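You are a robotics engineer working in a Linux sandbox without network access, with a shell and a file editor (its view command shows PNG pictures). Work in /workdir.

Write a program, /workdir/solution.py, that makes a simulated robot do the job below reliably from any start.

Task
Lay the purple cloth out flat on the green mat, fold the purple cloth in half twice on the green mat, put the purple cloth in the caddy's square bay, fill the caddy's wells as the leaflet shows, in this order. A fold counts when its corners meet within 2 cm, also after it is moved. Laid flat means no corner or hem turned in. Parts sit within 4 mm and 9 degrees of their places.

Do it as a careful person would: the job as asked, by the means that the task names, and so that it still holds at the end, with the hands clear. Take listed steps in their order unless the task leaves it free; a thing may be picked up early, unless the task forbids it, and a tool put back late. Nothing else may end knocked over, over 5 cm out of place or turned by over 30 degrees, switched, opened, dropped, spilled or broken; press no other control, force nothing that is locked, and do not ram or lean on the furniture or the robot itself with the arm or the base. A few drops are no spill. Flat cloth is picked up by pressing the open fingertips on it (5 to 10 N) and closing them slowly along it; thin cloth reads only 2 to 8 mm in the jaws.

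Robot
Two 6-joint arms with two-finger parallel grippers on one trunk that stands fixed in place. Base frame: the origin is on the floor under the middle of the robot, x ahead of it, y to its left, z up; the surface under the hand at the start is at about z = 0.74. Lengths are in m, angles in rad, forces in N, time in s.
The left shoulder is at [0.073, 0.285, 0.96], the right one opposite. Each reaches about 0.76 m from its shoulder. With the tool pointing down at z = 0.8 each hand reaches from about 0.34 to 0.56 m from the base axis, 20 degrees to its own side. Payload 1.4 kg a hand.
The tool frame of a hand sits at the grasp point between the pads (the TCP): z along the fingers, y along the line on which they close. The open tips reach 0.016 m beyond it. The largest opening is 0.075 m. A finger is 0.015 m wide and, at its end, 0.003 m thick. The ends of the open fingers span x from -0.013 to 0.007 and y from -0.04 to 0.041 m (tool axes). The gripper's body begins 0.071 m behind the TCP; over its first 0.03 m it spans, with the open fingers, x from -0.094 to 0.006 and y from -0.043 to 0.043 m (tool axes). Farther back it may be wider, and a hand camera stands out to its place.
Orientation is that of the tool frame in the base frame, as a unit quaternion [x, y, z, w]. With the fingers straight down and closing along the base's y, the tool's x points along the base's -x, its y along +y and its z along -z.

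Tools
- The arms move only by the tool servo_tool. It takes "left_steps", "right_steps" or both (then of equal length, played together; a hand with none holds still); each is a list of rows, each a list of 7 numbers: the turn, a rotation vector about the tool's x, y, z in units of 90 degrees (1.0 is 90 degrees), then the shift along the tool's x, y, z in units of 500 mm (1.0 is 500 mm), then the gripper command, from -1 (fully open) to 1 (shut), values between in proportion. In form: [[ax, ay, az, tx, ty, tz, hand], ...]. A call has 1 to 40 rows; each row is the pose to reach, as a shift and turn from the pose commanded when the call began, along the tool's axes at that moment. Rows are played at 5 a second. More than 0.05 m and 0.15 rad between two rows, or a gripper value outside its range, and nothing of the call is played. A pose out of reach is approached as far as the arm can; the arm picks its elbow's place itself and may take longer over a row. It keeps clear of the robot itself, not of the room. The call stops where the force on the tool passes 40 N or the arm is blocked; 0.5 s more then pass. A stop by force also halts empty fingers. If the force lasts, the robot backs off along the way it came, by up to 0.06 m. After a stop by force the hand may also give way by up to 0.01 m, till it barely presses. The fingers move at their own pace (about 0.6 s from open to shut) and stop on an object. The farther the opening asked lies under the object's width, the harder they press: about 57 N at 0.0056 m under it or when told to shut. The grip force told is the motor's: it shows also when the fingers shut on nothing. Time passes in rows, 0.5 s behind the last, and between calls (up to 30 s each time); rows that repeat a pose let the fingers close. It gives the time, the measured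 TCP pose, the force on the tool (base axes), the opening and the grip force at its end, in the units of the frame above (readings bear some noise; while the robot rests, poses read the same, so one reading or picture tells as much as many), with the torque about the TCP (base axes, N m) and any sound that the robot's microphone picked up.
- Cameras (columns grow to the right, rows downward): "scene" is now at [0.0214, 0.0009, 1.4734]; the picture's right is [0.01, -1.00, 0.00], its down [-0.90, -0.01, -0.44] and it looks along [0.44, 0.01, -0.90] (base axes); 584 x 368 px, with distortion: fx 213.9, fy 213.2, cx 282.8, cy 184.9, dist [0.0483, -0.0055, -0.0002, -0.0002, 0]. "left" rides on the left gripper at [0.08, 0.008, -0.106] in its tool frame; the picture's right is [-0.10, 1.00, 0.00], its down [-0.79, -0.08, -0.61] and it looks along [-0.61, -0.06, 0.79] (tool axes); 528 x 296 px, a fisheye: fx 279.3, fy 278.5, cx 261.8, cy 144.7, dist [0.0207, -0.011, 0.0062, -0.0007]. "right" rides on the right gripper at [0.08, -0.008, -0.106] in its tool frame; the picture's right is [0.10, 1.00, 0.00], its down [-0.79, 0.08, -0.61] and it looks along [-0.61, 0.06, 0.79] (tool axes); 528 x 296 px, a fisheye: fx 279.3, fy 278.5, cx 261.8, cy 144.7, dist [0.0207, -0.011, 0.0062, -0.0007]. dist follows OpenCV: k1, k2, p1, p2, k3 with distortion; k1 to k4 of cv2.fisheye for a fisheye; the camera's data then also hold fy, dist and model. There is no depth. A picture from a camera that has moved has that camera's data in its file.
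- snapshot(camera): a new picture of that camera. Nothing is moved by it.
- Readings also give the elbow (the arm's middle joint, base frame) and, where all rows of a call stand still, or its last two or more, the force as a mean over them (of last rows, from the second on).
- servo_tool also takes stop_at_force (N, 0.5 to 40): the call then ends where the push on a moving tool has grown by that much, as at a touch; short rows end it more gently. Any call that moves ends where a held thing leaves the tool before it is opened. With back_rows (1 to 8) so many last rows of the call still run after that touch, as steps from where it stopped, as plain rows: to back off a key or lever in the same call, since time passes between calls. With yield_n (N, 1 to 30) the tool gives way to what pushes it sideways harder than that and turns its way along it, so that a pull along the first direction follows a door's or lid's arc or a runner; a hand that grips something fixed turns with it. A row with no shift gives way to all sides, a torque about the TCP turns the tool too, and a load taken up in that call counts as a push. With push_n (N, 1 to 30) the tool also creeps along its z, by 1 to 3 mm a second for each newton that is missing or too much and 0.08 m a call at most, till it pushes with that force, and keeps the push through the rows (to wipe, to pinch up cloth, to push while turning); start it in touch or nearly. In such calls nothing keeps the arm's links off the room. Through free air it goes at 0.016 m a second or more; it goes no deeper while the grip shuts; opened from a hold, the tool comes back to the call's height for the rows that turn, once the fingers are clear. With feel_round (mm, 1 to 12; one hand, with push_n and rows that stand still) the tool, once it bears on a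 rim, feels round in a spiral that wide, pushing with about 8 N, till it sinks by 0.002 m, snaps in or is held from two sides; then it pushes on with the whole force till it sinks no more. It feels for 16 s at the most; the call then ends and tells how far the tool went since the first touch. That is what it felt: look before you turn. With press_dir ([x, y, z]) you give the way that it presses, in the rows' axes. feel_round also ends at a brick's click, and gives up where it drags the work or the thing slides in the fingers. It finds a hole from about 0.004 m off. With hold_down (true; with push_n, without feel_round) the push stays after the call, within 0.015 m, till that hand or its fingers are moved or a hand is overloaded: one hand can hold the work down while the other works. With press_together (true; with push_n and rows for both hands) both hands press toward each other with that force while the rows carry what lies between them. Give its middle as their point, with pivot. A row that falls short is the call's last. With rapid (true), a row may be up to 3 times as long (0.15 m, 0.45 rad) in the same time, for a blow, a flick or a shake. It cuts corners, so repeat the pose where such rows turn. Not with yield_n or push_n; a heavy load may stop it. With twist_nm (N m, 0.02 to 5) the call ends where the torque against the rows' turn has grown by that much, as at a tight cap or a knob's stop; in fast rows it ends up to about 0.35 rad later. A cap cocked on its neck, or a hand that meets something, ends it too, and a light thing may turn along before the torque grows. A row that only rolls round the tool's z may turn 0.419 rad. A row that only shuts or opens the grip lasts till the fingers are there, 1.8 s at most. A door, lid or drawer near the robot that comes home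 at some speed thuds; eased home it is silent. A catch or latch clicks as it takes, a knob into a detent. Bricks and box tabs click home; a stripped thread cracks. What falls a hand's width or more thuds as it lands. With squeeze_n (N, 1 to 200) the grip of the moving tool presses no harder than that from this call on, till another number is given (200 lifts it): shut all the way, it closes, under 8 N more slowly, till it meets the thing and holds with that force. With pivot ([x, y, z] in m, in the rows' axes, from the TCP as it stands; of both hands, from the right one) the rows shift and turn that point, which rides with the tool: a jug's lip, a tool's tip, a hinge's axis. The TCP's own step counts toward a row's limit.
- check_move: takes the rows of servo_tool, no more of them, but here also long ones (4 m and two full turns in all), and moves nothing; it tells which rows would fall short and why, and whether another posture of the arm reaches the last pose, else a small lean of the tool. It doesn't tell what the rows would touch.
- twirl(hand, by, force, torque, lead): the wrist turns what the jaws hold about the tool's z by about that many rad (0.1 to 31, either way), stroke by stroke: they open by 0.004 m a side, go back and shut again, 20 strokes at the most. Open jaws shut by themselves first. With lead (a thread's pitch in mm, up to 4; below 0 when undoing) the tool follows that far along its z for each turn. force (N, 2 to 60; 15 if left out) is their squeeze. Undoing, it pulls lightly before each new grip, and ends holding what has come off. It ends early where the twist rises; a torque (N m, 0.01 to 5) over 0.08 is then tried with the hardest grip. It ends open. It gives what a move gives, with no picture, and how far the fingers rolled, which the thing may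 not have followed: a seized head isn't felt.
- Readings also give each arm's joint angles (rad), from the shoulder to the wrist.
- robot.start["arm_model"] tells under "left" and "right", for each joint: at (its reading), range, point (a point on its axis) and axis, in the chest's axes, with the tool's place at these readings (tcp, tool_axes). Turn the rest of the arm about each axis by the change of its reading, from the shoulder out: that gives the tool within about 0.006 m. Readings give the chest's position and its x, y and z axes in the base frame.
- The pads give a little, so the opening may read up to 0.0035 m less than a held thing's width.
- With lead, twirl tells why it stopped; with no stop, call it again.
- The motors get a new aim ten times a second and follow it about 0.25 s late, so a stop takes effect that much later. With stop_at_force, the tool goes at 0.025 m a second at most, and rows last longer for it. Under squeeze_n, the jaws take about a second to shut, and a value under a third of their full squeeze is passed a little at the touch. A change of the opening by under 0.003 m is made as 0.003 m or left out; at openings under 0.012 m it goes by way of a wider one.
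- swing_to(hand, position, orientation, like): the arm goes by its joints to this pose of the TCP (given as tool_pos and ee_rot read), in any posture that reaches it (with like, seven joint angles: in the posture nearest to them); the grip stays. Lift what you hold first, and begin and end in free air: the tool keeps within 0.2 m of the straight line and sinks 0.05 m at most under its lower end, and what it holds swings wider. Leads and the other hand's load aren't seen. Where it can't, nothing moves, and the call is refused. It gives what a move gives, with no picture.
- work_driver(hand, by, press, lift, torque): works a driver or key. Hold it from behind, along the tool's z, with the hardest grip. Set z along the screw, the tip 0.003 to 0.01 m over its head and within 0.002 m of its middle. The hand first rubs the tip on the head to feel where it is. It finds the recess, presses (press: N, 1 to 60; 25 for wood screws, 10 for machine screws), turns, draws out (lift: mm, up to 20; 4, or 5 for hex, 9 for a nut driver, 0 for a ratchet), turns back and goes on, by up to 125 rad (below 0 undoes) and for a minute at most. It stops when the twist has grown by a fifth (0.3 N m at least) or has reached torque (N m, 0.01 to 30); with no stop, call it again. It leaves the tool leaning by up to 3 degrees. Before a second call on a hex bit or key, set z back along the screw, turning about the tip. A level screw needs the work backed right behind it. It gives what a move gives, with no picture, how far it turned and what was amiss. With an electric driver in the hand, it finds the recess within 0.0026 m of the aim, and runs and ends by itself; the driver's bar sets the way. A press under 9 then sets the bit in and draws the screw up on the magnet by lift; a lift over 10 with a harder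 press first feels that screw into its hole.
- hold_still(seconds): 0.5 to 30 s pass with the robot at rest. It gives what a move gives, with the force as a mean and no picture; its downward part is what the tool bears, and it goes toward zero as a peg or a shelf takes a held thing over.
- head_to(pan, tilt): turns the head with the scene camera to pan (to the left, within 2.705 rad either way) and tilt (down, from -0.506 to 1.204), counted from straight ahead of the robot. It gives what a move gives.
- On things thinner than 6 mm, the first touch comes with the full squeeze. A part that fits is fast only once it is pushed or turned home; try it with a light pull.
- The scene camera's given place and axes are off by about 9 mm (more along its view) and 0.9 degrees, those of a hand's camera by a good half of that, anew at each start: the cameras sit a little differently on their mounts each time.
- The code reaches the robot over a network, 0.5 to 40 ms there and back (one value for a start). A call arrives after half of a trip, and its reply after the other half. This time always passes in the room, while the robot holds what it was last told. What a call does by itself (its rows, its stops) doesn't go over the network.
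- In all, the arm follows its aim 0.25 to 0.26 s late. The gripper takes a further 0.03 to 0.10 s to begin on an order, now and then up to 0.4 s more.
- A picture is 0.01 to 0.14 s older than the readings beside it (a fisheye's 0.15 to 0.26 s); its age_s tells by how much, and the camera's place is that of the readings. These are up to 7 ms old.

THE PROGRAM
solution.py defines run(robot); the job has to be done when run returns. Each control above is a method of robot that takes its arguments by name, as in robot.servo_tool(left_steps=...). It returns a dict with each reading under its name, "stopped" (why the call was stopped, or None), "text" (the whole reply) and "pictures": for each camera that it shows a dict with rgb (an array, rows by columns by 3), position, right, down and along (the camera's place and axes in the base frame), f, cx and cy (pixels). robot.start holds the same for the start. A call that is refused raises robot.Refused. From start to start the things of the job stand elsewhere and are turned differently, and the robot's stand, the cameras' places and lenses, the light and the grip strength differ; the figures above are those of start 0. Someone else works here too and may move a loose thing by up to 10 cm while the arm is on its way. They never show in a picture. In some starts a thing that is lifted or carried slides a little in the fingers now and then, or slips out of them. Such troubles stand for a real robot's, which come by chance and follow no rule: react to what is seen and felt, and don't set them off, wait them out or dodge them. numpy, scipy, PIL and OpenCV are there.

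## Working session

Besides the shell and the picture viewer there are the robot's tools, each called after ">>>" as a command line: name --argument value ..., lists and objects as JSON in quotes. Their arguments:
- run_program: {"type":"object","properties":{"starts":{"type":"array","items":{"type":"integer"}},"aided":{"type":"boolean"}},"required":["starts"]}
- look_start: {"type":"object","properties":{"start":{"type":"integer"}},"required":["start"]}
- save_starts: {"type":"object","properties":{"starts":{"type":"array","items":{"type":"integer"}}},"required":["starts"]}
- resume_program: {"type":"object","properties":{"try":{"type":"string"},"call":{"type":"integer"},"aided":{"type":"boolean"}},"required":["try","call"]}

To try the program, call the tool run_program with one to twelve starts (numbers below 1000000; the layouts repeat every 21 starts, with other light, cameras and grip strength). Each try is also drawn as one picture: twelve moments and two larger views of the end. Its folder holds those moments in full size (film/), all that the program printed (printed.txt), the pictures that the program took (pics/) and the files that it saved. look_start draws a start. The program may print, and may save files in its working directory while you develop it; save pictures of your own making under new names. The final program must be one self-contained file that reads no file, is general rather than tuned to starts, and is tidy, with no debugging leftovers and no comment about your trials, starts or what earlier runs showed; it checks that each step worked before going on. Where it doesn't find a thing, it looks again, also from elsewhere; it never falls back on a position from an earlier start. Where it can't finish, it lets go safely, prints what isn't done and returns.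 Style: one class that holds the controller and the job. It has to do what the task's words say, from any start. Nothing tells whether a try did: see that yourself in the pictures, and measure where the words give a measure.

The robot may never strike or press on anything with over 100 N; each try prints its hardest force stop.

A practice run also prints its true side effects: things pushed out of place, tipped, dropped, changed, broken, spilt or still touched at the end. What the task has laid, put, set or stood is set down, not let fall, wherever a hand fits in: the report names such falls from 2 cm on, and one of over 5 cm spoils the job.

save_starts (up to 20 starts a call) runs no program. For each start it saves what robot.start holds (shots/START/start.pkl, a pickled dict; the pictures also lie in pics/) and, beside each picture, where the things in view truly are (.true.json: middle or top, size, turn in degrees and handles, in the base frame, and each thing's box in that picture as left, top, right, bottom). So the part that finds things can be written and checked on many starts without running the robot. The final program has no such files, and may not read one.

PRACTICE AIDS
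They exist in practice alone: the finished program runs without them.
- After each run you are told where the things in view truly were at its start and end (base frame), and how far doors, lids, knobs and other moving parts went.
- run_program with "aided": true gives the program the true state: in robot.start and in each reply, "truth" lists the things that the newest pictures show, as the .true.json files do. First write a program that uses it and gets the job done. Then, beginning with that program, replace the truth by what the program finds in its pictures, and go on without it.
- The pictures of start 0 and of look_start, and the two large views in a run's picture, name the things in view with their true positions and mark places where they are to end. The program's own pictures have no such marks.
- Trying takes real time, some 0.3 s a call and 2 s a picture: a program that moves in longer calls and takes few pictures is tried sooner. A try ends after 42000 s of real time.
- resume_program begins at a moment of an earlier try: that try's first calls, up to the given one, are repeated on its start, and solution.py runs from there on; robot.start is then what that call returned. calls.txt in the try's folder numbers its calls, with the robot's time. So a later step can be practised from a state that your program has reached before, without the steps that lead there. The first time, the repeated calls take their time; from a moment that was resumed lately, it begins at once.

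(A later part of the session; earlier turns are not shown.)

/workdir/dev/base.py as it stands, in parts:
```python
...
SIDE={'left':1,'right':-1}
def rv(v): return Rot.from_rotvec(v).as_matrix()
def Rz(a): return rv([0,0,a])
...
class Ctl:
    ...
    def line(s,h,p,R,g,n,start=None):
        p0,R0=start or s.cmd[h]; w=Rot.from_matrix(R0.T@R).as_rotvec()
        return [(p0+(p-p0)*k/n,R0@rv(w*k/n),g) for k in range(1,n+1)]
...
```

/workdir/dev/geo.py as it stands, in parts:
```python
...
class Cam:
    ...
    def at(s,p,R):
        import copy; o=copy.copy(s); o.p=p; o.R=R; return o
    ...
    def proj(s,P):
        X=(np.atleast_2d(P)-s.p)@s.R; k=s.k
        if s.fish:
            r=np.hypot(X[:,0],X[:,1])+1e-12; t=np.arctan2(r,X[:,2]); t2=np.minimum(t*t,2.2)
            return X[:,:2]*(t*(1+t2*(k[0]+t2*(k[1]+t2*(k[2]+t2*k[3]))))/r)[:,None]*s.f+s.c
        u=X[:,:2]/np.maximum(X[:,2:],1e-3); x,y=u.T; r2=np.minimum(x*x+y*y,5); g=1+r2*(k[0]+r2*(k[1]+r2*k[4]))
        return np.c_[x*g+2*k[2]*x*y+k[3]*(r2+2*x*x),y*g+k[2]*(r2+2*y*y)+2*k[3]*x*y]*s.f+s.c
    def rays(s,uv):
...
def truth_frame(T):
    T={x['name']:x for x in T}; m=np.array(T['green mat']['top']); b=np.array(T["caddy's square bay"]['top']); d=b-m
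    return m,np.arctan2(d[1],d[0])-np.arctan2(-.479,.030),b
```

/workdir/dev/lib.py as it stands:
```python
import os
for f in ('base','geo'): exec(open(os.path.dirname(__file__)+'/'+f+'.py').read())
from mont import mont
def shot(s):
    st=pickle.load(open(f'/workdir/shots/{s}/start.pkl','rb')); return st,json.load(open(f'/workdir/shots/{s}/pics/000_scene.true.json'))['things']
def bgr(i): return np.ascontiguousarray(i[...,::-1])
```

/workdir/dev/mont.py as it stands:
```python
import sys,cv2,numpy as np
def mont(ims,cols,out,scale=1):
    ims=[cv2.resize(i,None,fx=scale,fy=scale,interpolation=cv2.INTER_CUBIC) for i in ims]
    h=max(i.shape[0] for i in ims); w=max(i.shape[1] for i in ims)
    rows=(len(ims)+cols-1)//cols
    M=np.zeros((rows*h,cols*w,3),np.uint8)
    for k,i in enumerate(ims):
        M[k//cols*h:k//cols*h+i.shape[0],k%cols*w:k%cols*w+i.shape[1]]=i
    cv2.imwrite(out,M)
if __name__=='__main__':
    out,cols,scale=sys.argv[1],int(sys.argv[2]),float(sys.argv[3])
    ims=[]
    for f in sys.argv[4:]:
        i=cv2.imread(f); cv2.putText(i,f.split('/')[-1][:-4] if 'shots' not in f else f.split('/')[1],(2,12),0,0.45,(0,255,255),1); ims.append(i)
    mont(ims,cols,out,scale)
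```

>>> run_program --starts '[2,10,18]' --aided true

```text
start 2: the program ran to its end; ended at 144 s after 109 calls; force stops 0; side effects: none; picture: runs/005_start2/film.png
truly, at the start (base frame, m): purple cloth middle [0.501, 0.01, 0.749], its own corners [[0.594, -0.045, 0.762], [0.322, 0.05, 0.766], [0.378, 0.042, 0.748], [0.668, 0.048, 0.743]], 43% lying open; green mat top [0.548, 0.301, 0.741], turned -89.0 degrees; caddy's square bay top [0.585, -0.177, 0.745], turned -89.0 degrees; wax tin middle [0.412, -0.128, 0.76], turned -57.0 degrees; chrome paste tin middle [0.372, -0.392, 0.76], turned -126.0 degrees; alloy polish bottle middle [0.427, -0.319, 0.782], turned -61.0 degrees; touch-up paint bottle middle [0.361, -0.295, 0.77], turned 110.0 degrees; visor spray bottle middle [0.364, -0.221, 0.785], turned -42.0 degrees; saddle soap bottle middle [0.31, -0.083, 0.78], turned 64.0 degrees; spoke brush middle [0.422, -0.212, 0.777], turned 42.0 degrees; caddy middle [0.586, -0.238, 0.755], turned -89.0 degrees
truly, at the end (base frame, m): purple cloth middle [0.501, 0.01, 0.749], its own corners [[0.594, -0.045, 0.762], [0.322, 0.05, 0.766], [0.378, 0.042, 0.748], [0.668, 0.048, 0.743]], 43% lying open; green mat top [0.548, 0.301, 0.741], turned -89.0 degrees; caddy's square bay top [0.585, -0.177, 0.745], turned -89.0 degrees; wax tin middle [0.412, -0.128, 0.76], turned -57.0 degrees; chrome paste tin middle [0.372, -0.392, 0.76], turned -126.0 degrees; alloy polish bottle middle [0.427, -0.319, 0.782], turned -61.0 degrees; touch-up paint bottle middle [0.361, -0.295, 0.77], turned 110.0 degrees; visor spray bottle middle [0.364, -0.221, 0.785], turned -42.0 degrees; saddle soap bottle middle [0.31, -0.083, 0.78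], turned 64.0 degrees; spoke brush middle [0.422, -0.212, 0.777], turned 42.0 degrees; orange t-shirt middle [0.397, 0.687, 0.778], its own corners (two of the hem, then the upper outer ends) [[0.324, 0.685, 0.741], [0.395, 0.7, 0.741], [0.453, 0.592, 0.741], [0.346, 0.769, 0.741]], the middle of its top edge [0.477, 0.678, 0.747], 19% lying open
1.2595] [0.0823 0.749  0.4602] []
left None [3.269  2.8174 0.8603] [ 0.3328 -0.5195 -0.0933] []
left None [-3.746   1.3249  1.9329] [-0.59    0.1817  0.7776] []
left None [ 0.7232  0.0426 -1.1296] [ 0.3749  0.5923 -0.4027] []
left None [-0.2542  0.3187  1.0481] [ 0.6885 -0.6399 -0.0726] []
left None [ 1.3597 -0.3919 -1.6139] [ 0.5502  0.7824 -0.6152] []
left None [-0.1638  0.6132  0.3156] [-0.3964 -0.2847 -0.3698] []
left None [-1.7112 -2.645   2.8454] [-0.6343 -0.214   0.0677] []
left None [ 2.0609  2.3558 -4.3786] [0.7474 0.3968 0.0012] []
left None [-2.4445 -1.3125 -4.9043] [0.4035 1.0126 0.606 ] []
left None [2.7491 1.2532 0.0374] [ 0.0399  0.425  -0.2141] []
left None [-0.1374 -3.1319  0.8508] [-0.5946 -0.6941  0.3016] []
left None [-0.4515  1.8786 -3.4932] [0.4029 0.7518 0.4757] []
right None [2.6395 1.3065 5.2339] [ 0.3554 -0.3193  0.6271] []
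right None [ 0.2541  0.2508 -5.7208] [-0.1662  1.0449 -0.3347] []
right None [ 0.0345 -1.3953  6.0636] [ 0.1107 -1.0229 -0.7758] []
right None [-0.5496 -0.9468 -4.5132] [-0.6238  0.9038  0.5536] []
right None [-0.5318  0.4507 -5.5298] [-0.0505  0.566  -0.2584] []
right None [-0.8362 -0.8284 -3.1213] [-0.2627  0.6447  0.3063] []
right None [-0.5352  0.5454  2.2246] [ 0.4146  0.0261 -0.0985] []
right None [ 0.1234 -3.1612  2.137 ] [-0.2888 -0.316   0.0043] []
right None [ 3.2543  2.1408 -0.1362] [ 0.23   -0.0793  0.1777] []
right None [-2.8726 -2.3379  1.8308] [ 0.537   0.2544 -0.6811] []
right None [ 2.3616  0.478  -0.5313] [-0.4086  0.069  -0.2154] []
right None [0.8847 1.6292 1.5914] [ 0.3481 -0.2854 -0.0976] []
right None [ 2.3098  1.7338 -3.6042] [0.2906 0.5473 0.0251] []
right None [ 0.6127 -3.9343 -6.1481] [-0.7521  0.7106  0.085 ] []
right None [0.2378 2.6939 3.4899] [ 0.3886 -0.7197 -0.0417] []
right None [ 1.1709  2.5059 -3.4586] [-0.1779  0.8031  0.691 ] []
right None [ 2.3574  2.366  -1.7807] [-0.5475  0.3106 -0.416 ] []
right None [-2.0076  3.1165 -0.693 ] [ 0.4964  0.3481 -0.0176] []
right None [ 0.3358 -2.1586 -2.0949] [-0.3748  0.7136  0.0814] []
right None [-0.7928 -1.0671 -2.6641] [ 0.4917  0.6831 -0.3594] []
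right None [ 2.9823 -2.9446 -5.5073] [-0.5634  0.3943  0.1122] []
right None [-0.0551 -0.1947 -1.04  ] [-0.3798  0.4116 -0.581 ] []
right None [-2.1531 -5.4902  2.3709] [-0.4783 -0.3461 -0.1302] []
right None [0.1787 3.4109 2.6759] [ 0.7658 -0.3563 -0.2613] []
right None [-0.1581 -0.6151 -1.5054] [-0.0354  0.5772  0.2471] []
right None [ 0.0026  0.7302 -0.8688] [ 0.0682  0.5277 -0.3799] []

start 10: the program ran to its end; ended at 134 s after 109 calls; force stops 0; side effects: none; picture: runs/005_start10/film.png
truly, at the start (base frame, m): purple cloth middle [0.482, 0.069, 0.749], its own corners [[0.571, 0.008, 0.762], [0.306, 0.12, 0.766], [0.362, 0.109, 0.748], [0.652, 0.096, 0.743]], 43% lying open; green mat top [0.548, 0.356, 0.741], turned -93.0 degrees; caddy's square bay top [0.554, -0.123, 0.745], turned -93.0 degrees; wax tin middle [0.314, -0.125, 0.76], turned -27.0 degrees; chrome paste tin middle [0.35, -0.248, 0.76], turned -39.0 degrees; alloy polish bottle middle [0.312, -0.05, 0.782], turned 32.0 degrees; touch-up paint bottle middle [0.354, -0.328, 0.77], turned 153.0 degrees; visor spray bottle middle [0.404, -0.327, 0.785], turned -62.0 degrees; saddle soap bottle middle [0.417, -0.05, 0.78], turned 150.0 degrees; spoke brush middle [0.394, -0.154, 0.777], turned 117.0 degrees; caddy middle [0.551, -0.184, 0.755], turned -93.0 degrees; polishing kit leaflet middle [0.779, -0.16, 0.873], turned -96.0 degrees
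truly, at the end (base frame, m): purple cloth middle [0.482, 0.069, 0.749], its own corners [[0.571, 0.008, 0.762], [0.306, 0.12, 0.766], [0.362, 0.109, 0.748], [0.652, 0.096, 0.743]], 43% lying open; green mat top [0.548, 0.356, 0.741], turned -93.0 degrees; caddy's square bay top [0.554, -0.123, 0.745], turned -93.0 degrees; wax tin middle [0.314, -0.125, 0.76], turned -27.0 degrees; chrome paste tin middle [0.35, -0.248, 0.76], turned -39.0 degrees; alloy polish bottle middle [0.312, -0.05, 0.782], turned 32.0 degrees; touch-up paint bottle middle [0.354, -0.328, 0.77], turned 153.0 degrees; visor spray bottle middle [0.404, -0.327, 0.785], turned -62.0 degrees; saddle soap bottle middle [0.417, -0.05, 0.78], turned 150.0 degrees; spoke brush middle [0.394, -0.154, 0.777], turned 117.0 degrees; orange t-shirt middle [0.423, 0.751, 0.778], its own corners (two of the hem, then the upper outer ends) [[0.349, 0.754, 0.741], [0.421, 0.764, 0.741], [0.472, 0.653, 0.741], [0.377, 0.836, 0.741]], the middle of its top edge [0.501, 0.737, 0.747], 19% lying open
 0.7023 -0.9729 -0.62  ] []
left None [ 0.9204 -0.0428 -1.2595] [0.1595 0.6284 0.2033] []
left None [4.9105 2.3085 1.3603] [ 0.4461 -0.6568  0.1627] []
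left None [-1.9078 -0.0163  2.1329] [-0.507   0.13    0.4418] []
left None [-0.3295  0.894  -0.9296] [ 0.1209  0.9092 -0.589 ] []
left None [-2.8387  1.7377 -1.0554] [ 0.0349 -0.0846  0.7011] []
left None [-1.2124  1.7373  0.6481] [ 0.2749 -0.3061 -0.1254] []
left None [-0.5495  0.1525  0.1861] [ 0.4113  0.5892 -0.499 ] []
left None [-1.802   0.8231 -0.9903] [-0.1076  0.5402  0.3416] []
left None [-0.294   2.4013  2.6454] [ 0.4511 -0.4229 -0.1528] []
left None [ 2.2318  1.1662 -3.4786] [ 0.6284  0.4389 -0.2438] []
left None [-2.4519 -0.5334  1.8957] [ 0.2893 -0.1607  0.4255] []
left None [ 1.2386  0.7806 -1.0626] [-0.1262  0.8068 -0.3796] []
right None [-4.2986  0.9601  1.1604] [ 0.2777 -0.0151  0.0495] []
right None [-0.7967  3.0269  1.6519] [ 0.0216 -0.7108 -0.0636] []
right None [ 1.1281  0.9952 -0.9758] [-0.1335  1.1231  0.4101] []
right None [-1.8731  2.4985  5.3772] [ 0.7145 -0.5265  0.0604] []
right None [-0.6154 -0.4509  5.5339] [ 0.2802 -0.9542  0.3423] []
right None [-0.5199  1.2373 -4.4208] [-0.2593  0.8528 -0.1545] []
right None [-1.169  -2.167   2.0636] [-0.0146 -0.8387 -0.7842] []
right None [-0.6118 -0.3909 -5.1132] [-0.8982  0.7865  0.5562] []
right None [ 0.2434  1.4134 -6.6298] [-0.3005  1.0523  0.1222] []
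right None [1.106  2.8385 3.6928] [ 0.2954 -0.859  -0.1191] []
right None [ 0.7104 -0.5511 -2.3754] [0.2057 0.883  0.1774] []
right None [-1.8004 -3.7042  2.037 ] [-0.4577  0.014   0.0361] []
right None [ 0.149  -0.8822  1.1308] [ 0.7548 -0.3037 -0.7906] []
right None [-0.2331 -0.9118  0.5687] [-0.5104  0.6862 -0.2356] []
right None [ 0.1023 -0.5966  3.2639] [-0.3086 -0.5278  0.4508] []
right None [-1.3211  2.6176 -0.0086] [0.2732 0.0576 0.0402] []
right None [-0.8682  2.1931 -2.6042] [0.3565 0.6392 0.1457] []
right None [ 0.8119 -2.7518 -4.5481] [-0.589   0.246  -0.0565] []
right None [2.3702 2.3757 2.2899] [ 0.3819 -0.5948 -0.2644] []
right None [ 3.077   0.3334 -4.1926] [-0.3326  0.0427  0.175 ] []
right None [ 0.0083  0.8402 -1.9807] [-0.1991  0.8658  0.3097] []
right None [ 2.3483  1.34   -3.993 ] [0.0826 0.7454 0.0871] []
right None [ 0.1418 -2.2658  0.6051] [-0.4112  0.0865 -0.0007] []
right None [ 1.0826 -0.4618  4.0481] [ 0.8796 -0.7323 -0.6902] []
right None [ 0.1874 -0.0053  5.6718] [ 0.1837 -0.9045 -0.262 ] []
right None [-0.8127 -2.791  -1.3641] [-0.6284  0.4839 -0.7681] []

start 18: the program ran to its end; ended at 134 s after 109 calls; force stops 0; side effects: none; picture: runs/005_start18/film.png
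truly, at the start (base frame, m): purple cloth middle [0.41, -0.176, 0.749], its own corners [[0.506, -0.225, 0.762], [0.229, -0.147, 0.766], [0.286, -0.151, 0.748], [0.575, -0.128, 0.743]], 43% lying open; green mat top [0.439, 0.117, 0.741], turned -85.0 degrees; caddy's square bay top [0.506, -0.357, 0.745], turned -85.0 degrees; wax tin middle [0.338, -0.324, 0.76], turned -78.0 degrees; chrome paste tin middle [0.366, -0.425, 0.76], turned -81.0 degrees; alloy polish bottle middle [0.303, -0.437, 0.782], turned -162.0 degrees; touch-up paint bottle middle [0.307, -0.499, 0.77], turned 20.0 degrees; visor spray bottle middle [0.368, -0.494, 0.785], turned -38.0 degrees; saddle soap bottle middle [0.232, -0.352, 0.78], turned 24.0 degrees; spoke brush middle [0.323, -0.565, 0.777], turned 166.0 degrees; caddy middle [0.511, -0.418, 0.755], turned -85.0 degrees
truly, at the end (base frame, m): purple cloth middle [0.41, -0.176, 0.749], its own corners [[0.506, -0.225, 0.762], [0.229, -0.147, 0.766], [0.286, -0.151, 0.748], [0.575, -0.128, 0.743]], 43% lying open; green mat top [0.439, 0.117, 0.741], turned -85.0 degrees; caddy's square bay top [0.506, -0.357, 0.745], turned -85.0 degrees; wax tin middle [0.338, -0.324, 0.76], turned -78.0 degrees; chrome paste tin middle [0.366, -0.425, 0.76], turned -81.0 degrees; alloy polish bottle middle [0.303, -0.437, 0.782], turned -162.0 degrees; touch-up paint bottle middle [0.307, -0.499, 0.77], turned 20.0 degrees; visor spray bottle middle [0.368, -0.494, 0.785], turned -38.0 degrees; saddle soap bottle middle [0.232, -0.352, 0.78], turned 24.0 degrees; spoke brush middle [0.323, -0.565, 0.777], turned 166.0 degrees; orange t-shirt middle [0.265, 0.493, 0.778], its own corners (two of the hem, then the upper outer ends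) [[0.192, 0.487, 0.741], [0.261, 0.506, 0.741], [0.326, 0.403, 0.741], [0.208, 0.572, 0.741]], the middle of its top edge [0.344, 0.489, 0.747], 19% lying open; folded yellow t-shirt middle [0.495, 0.521, 0.771], turned -84.0 degrees; folded blue t-shirt middle [0.507, 0.515, 0.75], turned -87.0 degrees; caddy middle [0.511, -0.418, 0.755], turned -85.0 degrees
932] [-0.6697  0.2304  0.2698] []
left None [-1.4085 -1.4376  0.8268] [-0.1785 -0.3747  0.2795] []
left None [ 1.0547 -0.126   0.2508] [-0.4875  0.3192 -0.2313] []
left None [2.1521 4.2028 3.9709] [-0.1078 -0.6211  0.0197] []
left None [-1.4361 -1.8902 -4.0552] [-0.554   0.9705  0.3151] []
left None [-2.559   0.2061  4.2956] [-0.4392 -0.1246 -0.3597] []
left None [-0.2175 -0.4958 -0.2162] [0.2457 0.7241 0.3906] []
left None [ 3.5686  2.0629 -0.5357] [ 0.4198 -0.3656  0.0112] []
left None [ 1.621  -2.2181 -1.9185] [-0.2457  0.3189  0.3872] []
left None [2.2261 0.9346 1.2981] [ 0.014  -1.1263 -1.0011] []
left None [-0.299  -2.7928  2.6439] [-1.0747 -0.1654 -0.2258] []
left None [ 0.5779  0.4054 -2.2386] [ 0.8596  0.5169 -0.3309] []
left None [ 1.0169 -3.0848  6.8772] [-1.1182 -0.9529  0.1329] []
right None [-0.6008  0.6861  3.2759] [ 0.0154 -0.3581  0.3475] []
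right None [-0.3933 -1.1295 -2.6197] [0.0976 0.8542 0.4721] []
right None [-0.0947  3.7432  1.0292] [ 0.2589 -0.2045 -0.089 ] []
right None [1.649  0.5921 2.1337] [-0.058   0.4677 -0.2816] []
right None [ 0.4889 -3.0639  3.055 ] [-0.4301 -0.2538  0.0767] []
right None [-2.6953  2.3141 -0.0724] [ 0.1169  0.0138 -0.0428] []
right None [-1.9222  2.0758 -0.1374] [-0.3499  0.016   0.5077] []
right None [-0.6287 -0.3925 -4.8922] [ 0.5634  0.5322 -0.6163] []
right None [ 0.3375 -0.6056 -2.759 ] [0.4705 0.5269 0.0246] []
right None [ 1.8937 -2.9646  1.3013] [-0.6434 -0.6717 -0.1636] []
right None [2.4459 5.4526 1.5319] [-0.2219 -0.6389 -0.2338] []
right None [ 0.6688 -0.6783 -1.8228] [0.6818 0.2446 0.3521] []
right None [-2.7326  0.5095 -3.9812] [ 0.7485  1.0312 -0.8761] []
right None [-0.9054 -1.3258 -0.0809] [-0.356  -0.132   0.3444] []
right None [-3.3022  2.2223 -0.3532] [-0.2437  0.3345  0.8062] []
right None [ 0.1262 -0.6863 -3.1149] [ 0.5124  0.665  -0.4649] []
right None [0.0399 2.3293 2.2032] [-0.1323 -0.2477 -0.4575] []
right None [ 0.476  -0.3982  4.2489] [ 0.375  -0.6126  0.1201] []
right None [ 0.4318 -2.7635  0.238 ] [-0.0077 -0.2691  0.0894] []
right None [-2.8814 -1.1265 -0.7229] [-0.5133  0.5115 -0.3042] []
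right None [ 0.888   1.9678 -1.502 ] [-0.2221  0.5775 -0.0727] []
right None [0.9692 1.3442 0.0257] [-0.1593  0.3112 -0.3672] []
right None [-1.3181 -2.3679  0.1141] [-0.27   -0.2715  0.1022] []
right None [-1.1336 -2.5749  2.8447] [-0.1867 -0.669   0.0379] []
right None [ 2.8507  2.013  -1.283 ] [-0.0513  0.5066 -0.2765] []
right None [ 0.0071  0.0708 -1.4486] [-0.2945  0.7104  0.4691] []
```

```bash
cd /workdir/dev; cat >> lib.py <<'E'
WELL={'wax':(-.0622,-.066,.026),'red':(0,-.066,.023),'white':(.0577,-.066,.020),'paint':(-.0712,-.1267,.012),'brush':(-.030,-.1267,.014),'blue':(.015,-.1267,.016),'green':(.063,-.1267,.018)}
def poly(P,n=20):
    P=np.array(P,float); return np.concatenate([np.linspace(a,b,n,endpoint=False) for a,b in zip(P,np.roll(P,-1,0))])
def model_pts(m,yaw,bay):
    o=[m+poly([[.22,.22,0],[.22,-.22,0],[-.22,-.22,0],[-.22,.22,0]],40)@Rz(yaw).T]
    c=bay*[1,1,0]+Rz(yaw)@[0,-.061,.77]
    o.append(c+poly([[.0965,.1575,0],[.0965,-.1575,0],[-.0965,-.1575,0],[-.0965,.1575,0]],30)@Rz(yaw).T)
    t=np.linspace(0,2*np.pi,20)
    for x,y,r in WELL.values(): o.append(c+np.c_[x+r*np.cos(t),y+r*np.sin(t),0*t]@Rz(yaw).T)
    return np.concatenate(o)
def dots(img,uv,col=(0,255,255),r=1):
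    for u in uv:
        if np.abs(u).max()<2000: cv2.circle(img,(int(u[0]*16),int(u[1]*16)),int(r*10),col,-1,cv2.LINE_AA,4)
    return img
E
python3 - <<'E'
from lib import *
ims=[]
for s in (2,10,18):
    L=pickle.load(open(f'../runs/005_start{s}/log.pkl','rb'));m,yaw,bay=truth_frame(L[-1])
    for i in (3,30,40):
        c=Cam(L[i]['pic']);ims.append(dots(bgr(c.rgb),c.proj(model_pts(m,yaw,bay))))
mont(ims,3,'../view/a.png')
E
```

```text
(no output)
```

View /workdir/view/a.png

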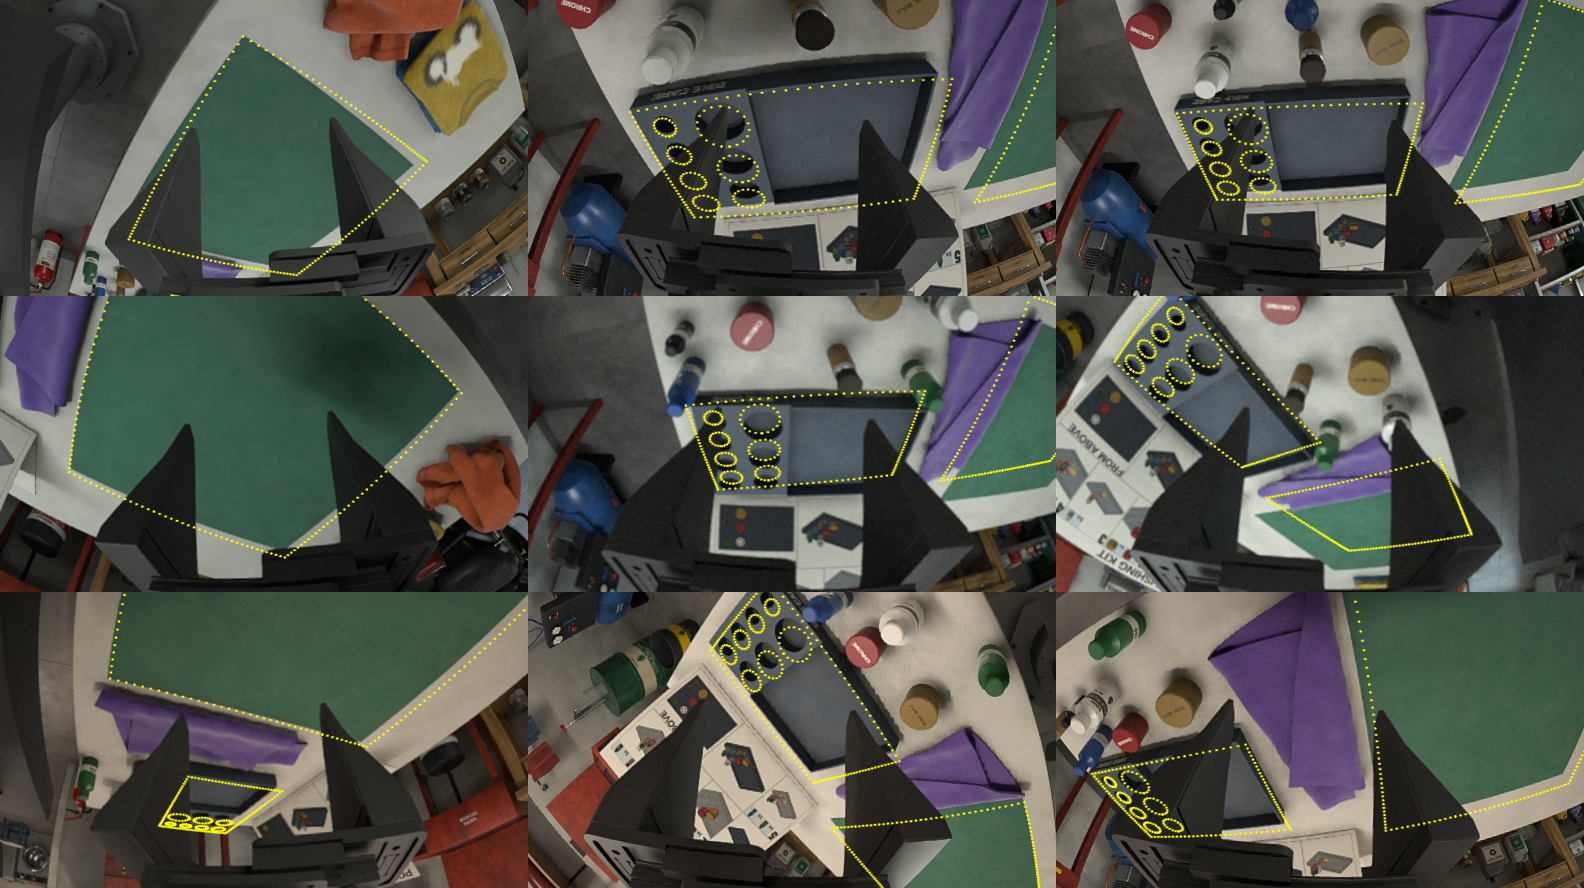

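```bash
cd /workdir/dev; python3 - <<'E'
from lib import *
L=pickle.load(open('../runs/004_start0/log.pkl','rb'))
ims=[]
for e in (L[-3],L[-1]):
    i=bgr((255*(e['pic']['rgb']/255.)**.5).astype(np.uint8))[90:,40:480]
    i=cv2.resize(i,None,fx=3,fy=3,interpolation=cv2.INTER_CUBIC)
    for x in range(40,480,20): cv2.line(i,((x-40)*3+1,0),((x-40)*3+1,700),(0,120,0),1); cv2.putText(i,str(x),((x-40)*3+3,10),0,.35,(0,255,255))
    for y in range(100,296,20): cv2.line(i,(0,(y-90)*3+1),(1400,(y-90)*3+1),(0,120,0),1); cv2.putText(i,str(y),(0,(y-90)*3),0,.35,(0,255,255))
    ims.append(i)
mont(ims,1,'../view/a.png')
E
```

```text
(no output)
```

View /workdir/view/a.png

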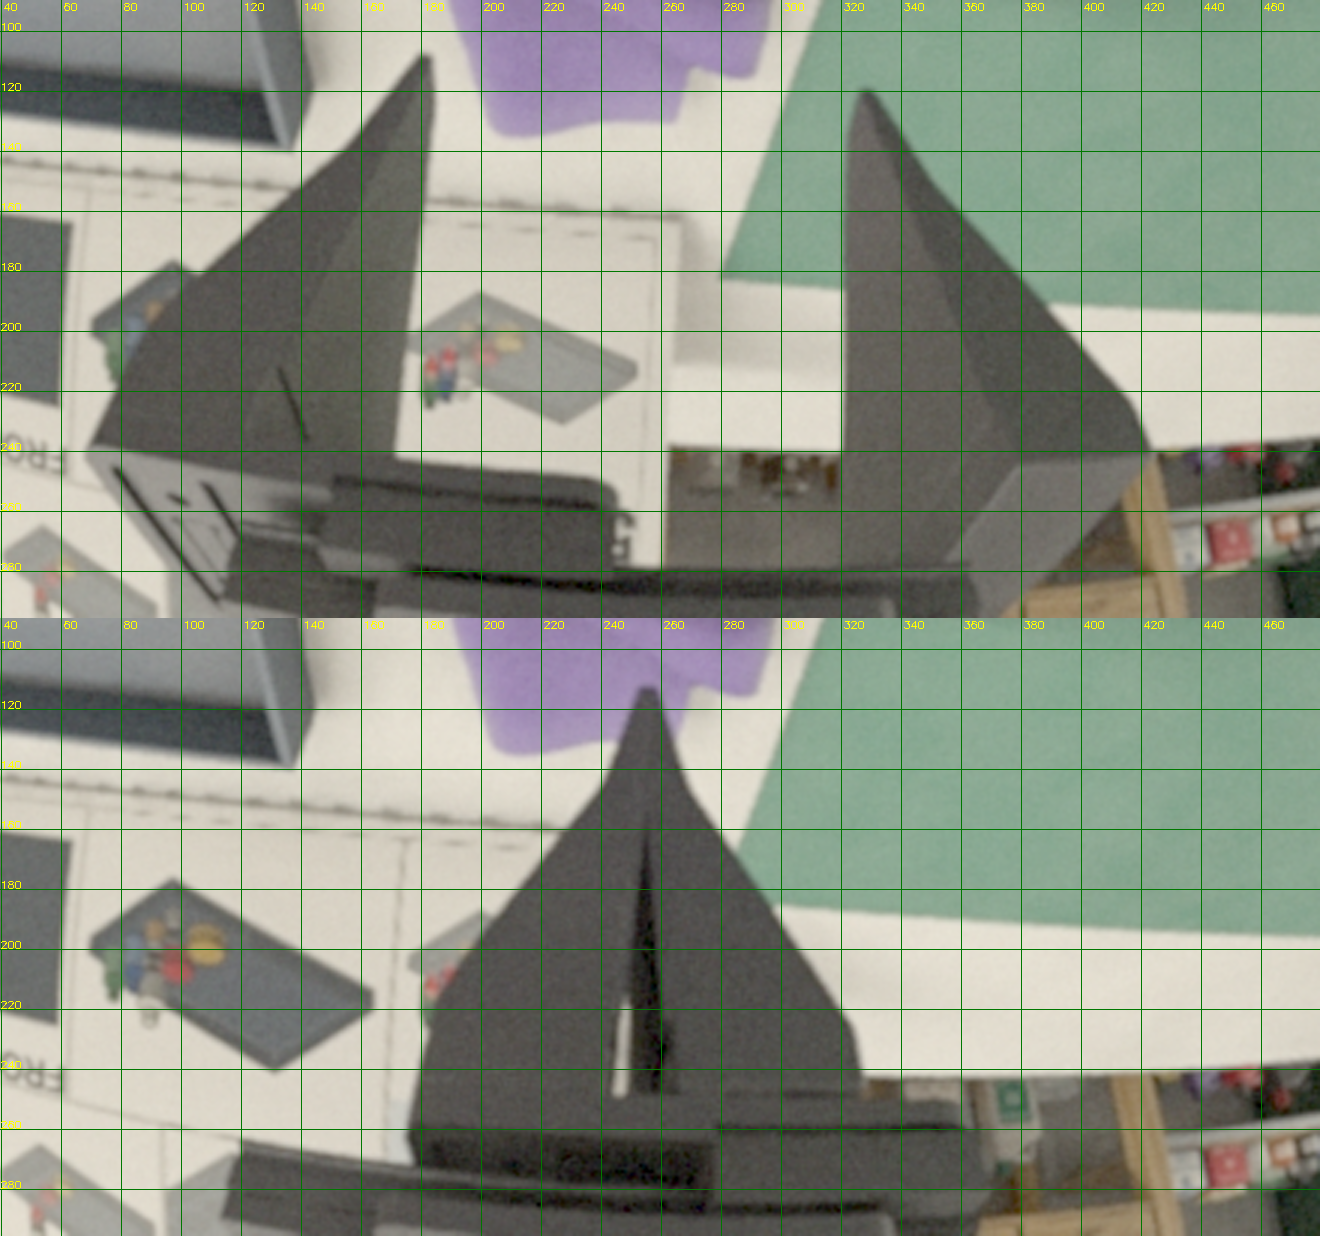

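```bash
cd /workdir/dev; cat > vis.py <<'E'
def prep(c):
    img=cv2.GaussianBlur(c.rgb.astype(np.float32),(0,0),.8); lg=np.log(img+6); a=lg[...,0]-lg[...,1]; b=lg[...,2]-lg[...,1]; v=img.mean(2)
    grey=(np.abs(a)<.25)&(np.abs(b)<.3)&(img.max(2)<250)
    w=grey&(v>=np.percentile(v[grey],85))
    c.white=np.median(v[w]); c.a=a-np.median(a[w]); c.b=b-np.median(b[w]); c.v=v/c.white; c.img=img/np.median(img[w],0)
    c.green=((c.a<-.25)&(c.b<-.04)&(c.b>c.a)).astype(np.float32); c.purple=((c.a>.12)&(c.b>.3)).astype(np.float32)
    c.hidden=np.zeros(v.shape,np.float32)
    return c
def sample(img,uv,fill=0): 
    uv=np.asarray(uv,np.float32); sh=uv.shape[:-1]; uv=uv.reshape(sh[0],-1,2)
    return cv2.remap(img,uv[...,0],uv[...,1],cv2.INTER_LINEAR,borderMode=cv2.BORDER_CONSTANT,borderValue=fill).reshape(sh+img.shape[2:])
def find_edges(c,uv,n,D,kind):
    """uv, n: predicted pixels and outward normals. Returns offsets along n, and which were found."""
    s=np.arange(-D-4,D+4.01,.5); X=uv[:,None]+s[None,:,None]*n[:,None]
    v=sample(c.v,X); hid=sample(c.hidden,X,1)>0; I=slice(0,-16);O=slice(16,None);i=slice(4,-12);o=slice(12,-4)
    g=v[:,10:-6]-v[:,6:-10]; ok=~(hid[:,i]|hid[:,o]|hid[:,8:-8])
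    if kind=='mat':
        G=sample(c.green,X); ok&=(G[:,I]>.5)&(G[:,O]<.5)&(v[:,O]>1.35*v[:,I])&(np.abs(sample(c.a,X[:,O]))<.15); floor=.04
    elif kind=='caddy':
        ok&=(v[:,i]<.5)&(v[:,O]>1.8*v[:,i])&(v[:,O]>.35)&(np.abs(sample(c.b,X[:,O]))<.15)&(sample(c.green+c.purple,X[:,I])<.5); floor=.06
    elif kind=='well':
        ok&=(v[:,o]<.55)&(v[:,o]>1.25*v[:,i])&(np.abs(sample(c.a,X[:,i]))<.3); floor=.02
    elif kind=='finger':
        ok=(v[:,i]<.35)&(v[:,O]>1.6*v[:,i])&(sample(c.green+c.purple,X[:,I])<.5); floor=.04
    sc=np.where(ok,g,0)*(1-.3*np.abs(s[8:-8])/D); k=np.clip(sc.argmax(1),1,sc.shape[1]-2); r=np.arange(len(k))
    a,b,d=g[r,k-1],g[r,k],g[r,k+1]; good=(sc[r,k]>floor)&(b>=a)&(b>=d)
    return s[8:-8][k]+.25*(a-d)/np.minimum(a-2*b+d,-1e-6)*good,good
def normals(c,P,T):
    uv=c.proj(P); t=c.proj(P+1e-4*T)-uv; t/=np.linalg.norm(t,axis=1)[:,None]+1e-12
    return uv,np.c_[-t[:,1],t[:,0]]
def chain(V,step,closed=True,trim=0.):
    V=np.asarray(V,float); P=[];T=[]
    for a,b in zip(V,np.roll(V,-1,0) if closed else V[1:]):
        l=np.linalg.norm(b-a); n=max(1,int((l-2*trim)/step)); t=(trim+(np.arange(n)+.5)/n*(l-2*trim))/l
        P.append(a+t[:,None]*(b-a)); T.append(np.tile((b-a)/l,(n,1)))
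    return np.concatenate(P),np.concatenate(T)
E
sed -i "s/('base','geo')/('base','geo','vis')/" lib.py
cat > fing.py <<'E'
from lib import *
def camtool(h,x):
    s=SIDE[h]; R=Rot.from_matrix(np.array([[-.097*s,.9953,0],[-.7877,-.0768*s,-.6113],[-.6084,-.0593*s,.7914]]).T).as_matrix()
    return np.array([.0794,.0083*s,-.1055])+x[:3],rv(x[3:])@R
def hitY(c,uv,y): d=c.rays(uv)[0]; return c.p+d*(y-c.p[1])/d[1]
L=pickle.load(open('../runs/004_start0/log.pkl','rb'))
c=Cam(L[-1]['pic']).at(*camtool('right',np.zeros(6)))
def tri(a,b,sg):
    f=lambda p:np.r_[c.proj(p+[0,sg*.0375,0])[0]-a,c.proj(p)[0]-b]
    return least_squares(f,[0,0,0]).x
if __name__=='__main__':
  for a,b,sg in [((328,119),(257.5,113),1),((182,108),(253,113),-1),((352,152),(271,150),1),((155,143),(240,146),-1),((417,224),(323,224),1),((81,213),(182,222),-1),((424,240),(327,243),1),((68,240),(175,262),-1),((245,252),(366,253),-1)]: print(tri(a,b,sg))
  for uv,y in [((322,135),.0375),((321,240),.0375),((321,278),.0375),((185,122),-.0375),((172,240),-.0375)]: print(hitY(c,uv,y))
E
python3 fing.py
```

```text
[ 0.0051 -0.0033  0.0177]
[ 0.0042 -0.0056  0.0187]
[ 0.0045  0.0031 -0.0099]
[ 0.0052 -0.0105 -0.0123]
[ 0.0069  0.019  -0.0518]
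[ 0.0049 -0.0269 -0.054 ]
[ 0.0066  0.0194 -0.0591]
[ 0.0047 -0.0265 -0.0673]
[ 0.0078  0.0313 -0.0637]
[-0.014   0.0375  0.0302]
[-0.0495  0.0375 -0.021 ]
[-0.0589  0.0375 -0.0403]
[ 0.0064 -0.0375  0.0024]
[-0.0266 -0.0375 -0.041 ]
```

```bash
cd /workdir/dev; cat > fing2.py <<'E'
from fing import *
V0=np.array([[.006,.023,-.053],[.005,.007,-.011],[.005,.0025,.016],[.005,0,.016],[-.004,0,.016],[-.015,0,.0],[-.04,0,-.035]])
def fedges(V,w):
    P=[];T=[]
    for sg in (1,-1):
        U=(V+[0,w/2,0])*[1,sg,1]
        for a,b in zip(U,U[1:]):
            p,t=chain([a,b],1,False); n=8 if np.linalg.norm(V[np.argmin(np.abs(U-a).sum(1))]-V[np.argmin(np.abs(U-b).sum(1))])>.014 else 3
            P.append(a+(np.arange(n)[:,None]+.5)/n*(b-a)); T.append(np.tile(t*sg,(n,1)))
    return np.concatenate(P),np.concatenate(T)
pics=[]
for s in range(40):
    st,_=shot(s)
    for h in SIDE: pics.append((h,prep(Cam(st['pictures'][h]))))
V=V0.copy();X=np.zeros((len(pics),6));SG=np.array([.004]*3+[.008]*3)
for it,D in enumerate((14,8,4,3,3,2)):
    obs=[]
    for k,(h,c0) in enumerate(pics):
        P,T=fedges(V,.075);c=c0.at(*camtool(h,X[k]));uv,n=normals(c,P,T);n=-n;d,g=find_edges(c,uv,n,D,'finger');tg=uv+d[:,None]*n
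        f=lambda x:np.r_[((c0.at(*camtool(h,x)).proj(P)-tg)*n).sum(1)[g]/(D/6),x/SG]
        X[k]=least_squares(f,X[k],loss='soft_l1',x_scale=SG).x; obs.append((tg,n,g))
    if it>0:
        def F(v):
            P,_=fedges(v.reshape(-1,3),.075)
            return np.concatenate([((c0.at(*camtool(h,X[k])).proj(P)-o[0])*o[1]).sum(1)[o[2]] for k,((h,c0),o) in enumerate(zip(pics,obs))]+[(v-V0.ravel())/.001,v.reshape(-1,3)[3:,1]/.0001,(v.reshape(-1,3)[2:5,2]-.016)/.00002])
        r=least_squares(F,V.ravel(),loss='soft_l1',f_scale=.5,x_scale=.001);V=r.x.reshape(-1,3);print(D,np.median(np.abs(r.fun)),X.mean(0),X.std(0))
print(V);print(X[0::2].mean(0),X[1::2].mean(0))
ims=[]
for k in (0,1,4,7,9,20):
    h,c0=pics[k];c=c0.at(*camtool(h,X[k]));i=cv2.resize(bgr(c.rgb),None,fx=2,fy=2,interpolation=cv2.INTER_CUBIC);ims.append(dots(i,c.proj(fedges(V,.075)[0])*2+.5)[160:520,200:860])
mont(ims,2,'../view/a.png')
E
python3 fing2.py
```

```text
8 1.514419469565094 [-0.0003 -0.0002  0.0016 -0.0002 -0.0003  0.0002] [0.0056 0.0043 0.0064 0.0026 0.0025 0.0021]
4 0.5581547080876601 [-0.0006  0.0001  0.0023 -0.0004  0.      0.0004] [0.0056 0.0045 0.0059 0.0039 0.0035 0.006 ]
3 0.45272649832655354 [-0.0003  0.0002  0.0013 -0.0009 -0.0008  0.0009] [0.0037 0.0047 0.0056 0.0058 0.0028 0.0051]
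3 0.43902015600038136 [-0.0004  0.0001  0.0007 -0.0008 -0.0003  0.0002] [0.0038 0.0047 0.0048 0.0068 0.0018 0.0031]
2 0.17875868811340337 [-0.0004  0.0002  0.0001 -0.0007  0.0002  0.0004] [0.0033 0.0043 0.0029 0.0078 0.0038 0.0026]
[[ 0.006   0.023  -0.053 ]
 [ 0.0077  0.0019 -0.0082]
 [ 0.0051  0.0055  0.016 ]
 [ 0.0048 -0.      0.016 ]
 [-0.0022  0.      0.016 ]
 [-0.0135  0.     -0.0004]
 [-0.04   -0.     -0.035 ]]
[-0.0004 -0.0002  0.0003  0.0007  0.0007  0.0001] [-0.0003  0.0007  0.     -0.0021 -0.0003  0.0008]
```

View /workdir/view/a.png

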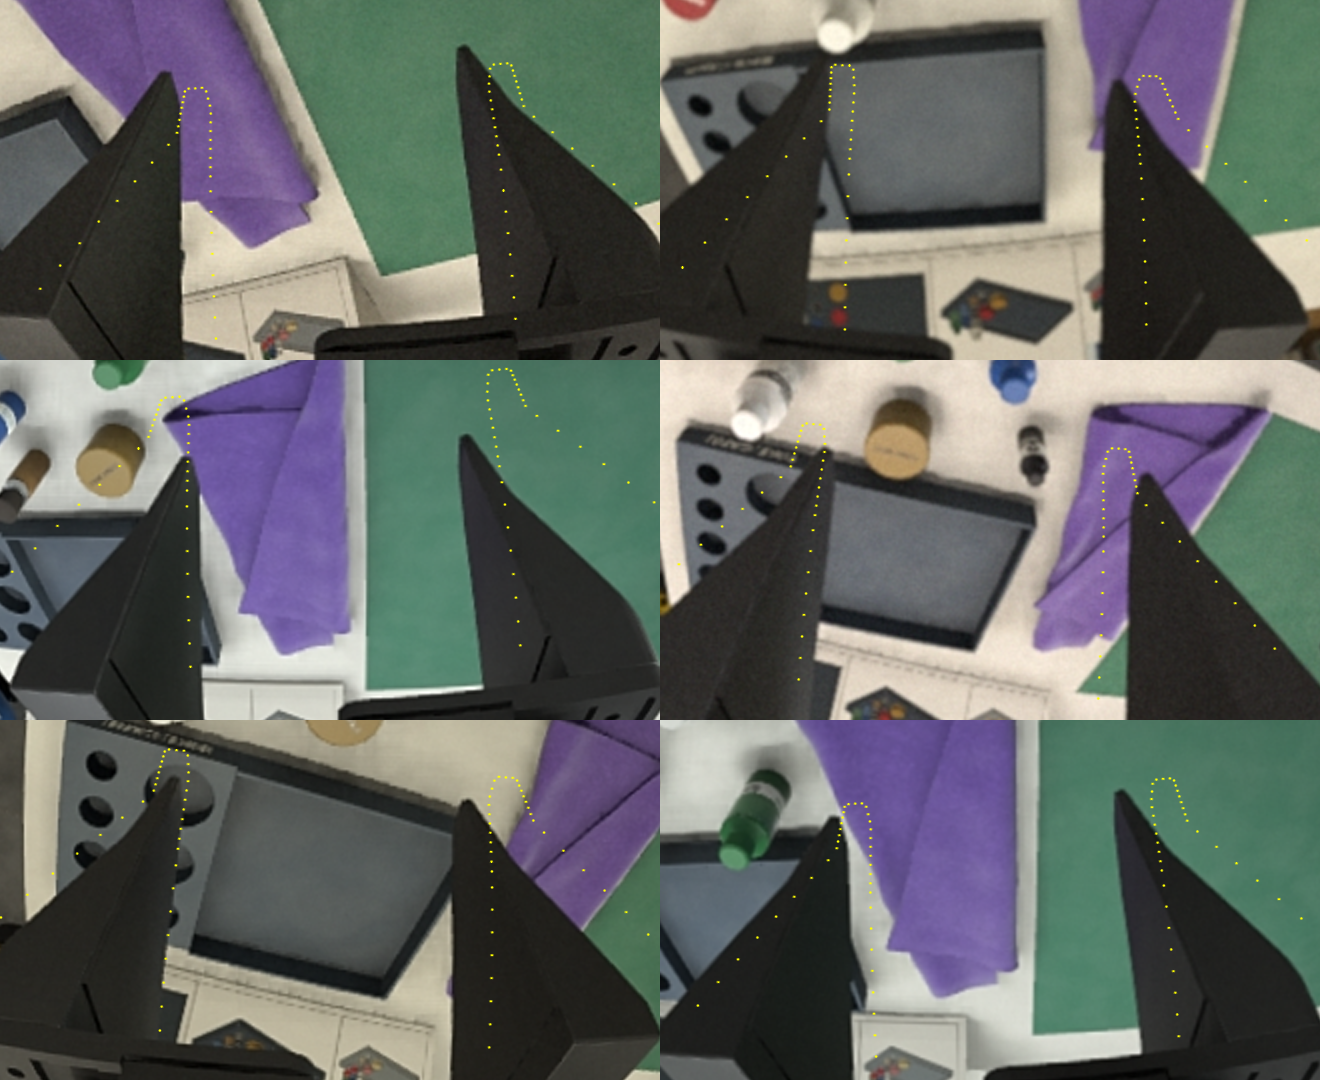

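```bash
cd /workdir/dev; sed -i 's/;n=-n;/;/; s/(14,8,4,3,3,2)/(20,12,6,4,3,3,2,2)/; s/if it>0:/if it>1:/' fing2.py; python3 fing2.py
```

```text
6 0.18425119243883015 [-0.0014  0.0002 -0.0013 -0.0012  0.0034 -0.0006] [0.0039 0.0034 0.005  0.0044 0.0048 0.006 ]
4 0.11263439978816028 [-0.0014  0.0002 -0.0012 -0.0015  0.0028 -0.0002] [0.004  0.0033 0.0052 0.0043 0.0054 0.005 ]
3 0.07917343521186743 [-0.0014  0.0002 -0.0011 -0.0016  0.003  -0.0004] [0.004  0.0033 0.0052 0.0045 0.0055 0.0047]
3 0.07534342451053981 [-0.0014  0.0002 -0.0011 -0.0018  0.0027 -0.0005] [0.004  0.0033 0.0053 0.0045 0.0053 0.0043]
2 0.06676896248530062 [-0.0014  0.0002 -0.001  -0.0019  0.0027 -0.0005] [0.004  0.0033 0.0053 0.0049 0.0055 0.0044]
2 0.06611033272379205 [-0.0014  0.0001 -0.001  -0.0019  0.0025 -0.0006] [0.004  0.0033 0.0052 0.0049 0.0055 0.0043]
[[ 0.007   0.0221 -0.0532]
 [ 0.006   0.0071 -0.0141]
 [ 0.0042  0.0033  0.016 ]
 [ 0.0034  0.0008  0.016 ]
 [-0.0064  0.0006  0.016 ]
 [-0.0178  0.0001  0.0004]
 [-0.0405  0.0011 -0.0276]]
[-0.0013 -0.0007 -0.0015 -0.0032  0.0019  0.0003] [-0.0016  0.001  -0.0006 -0.0007  0.0031 -0.0015]
```

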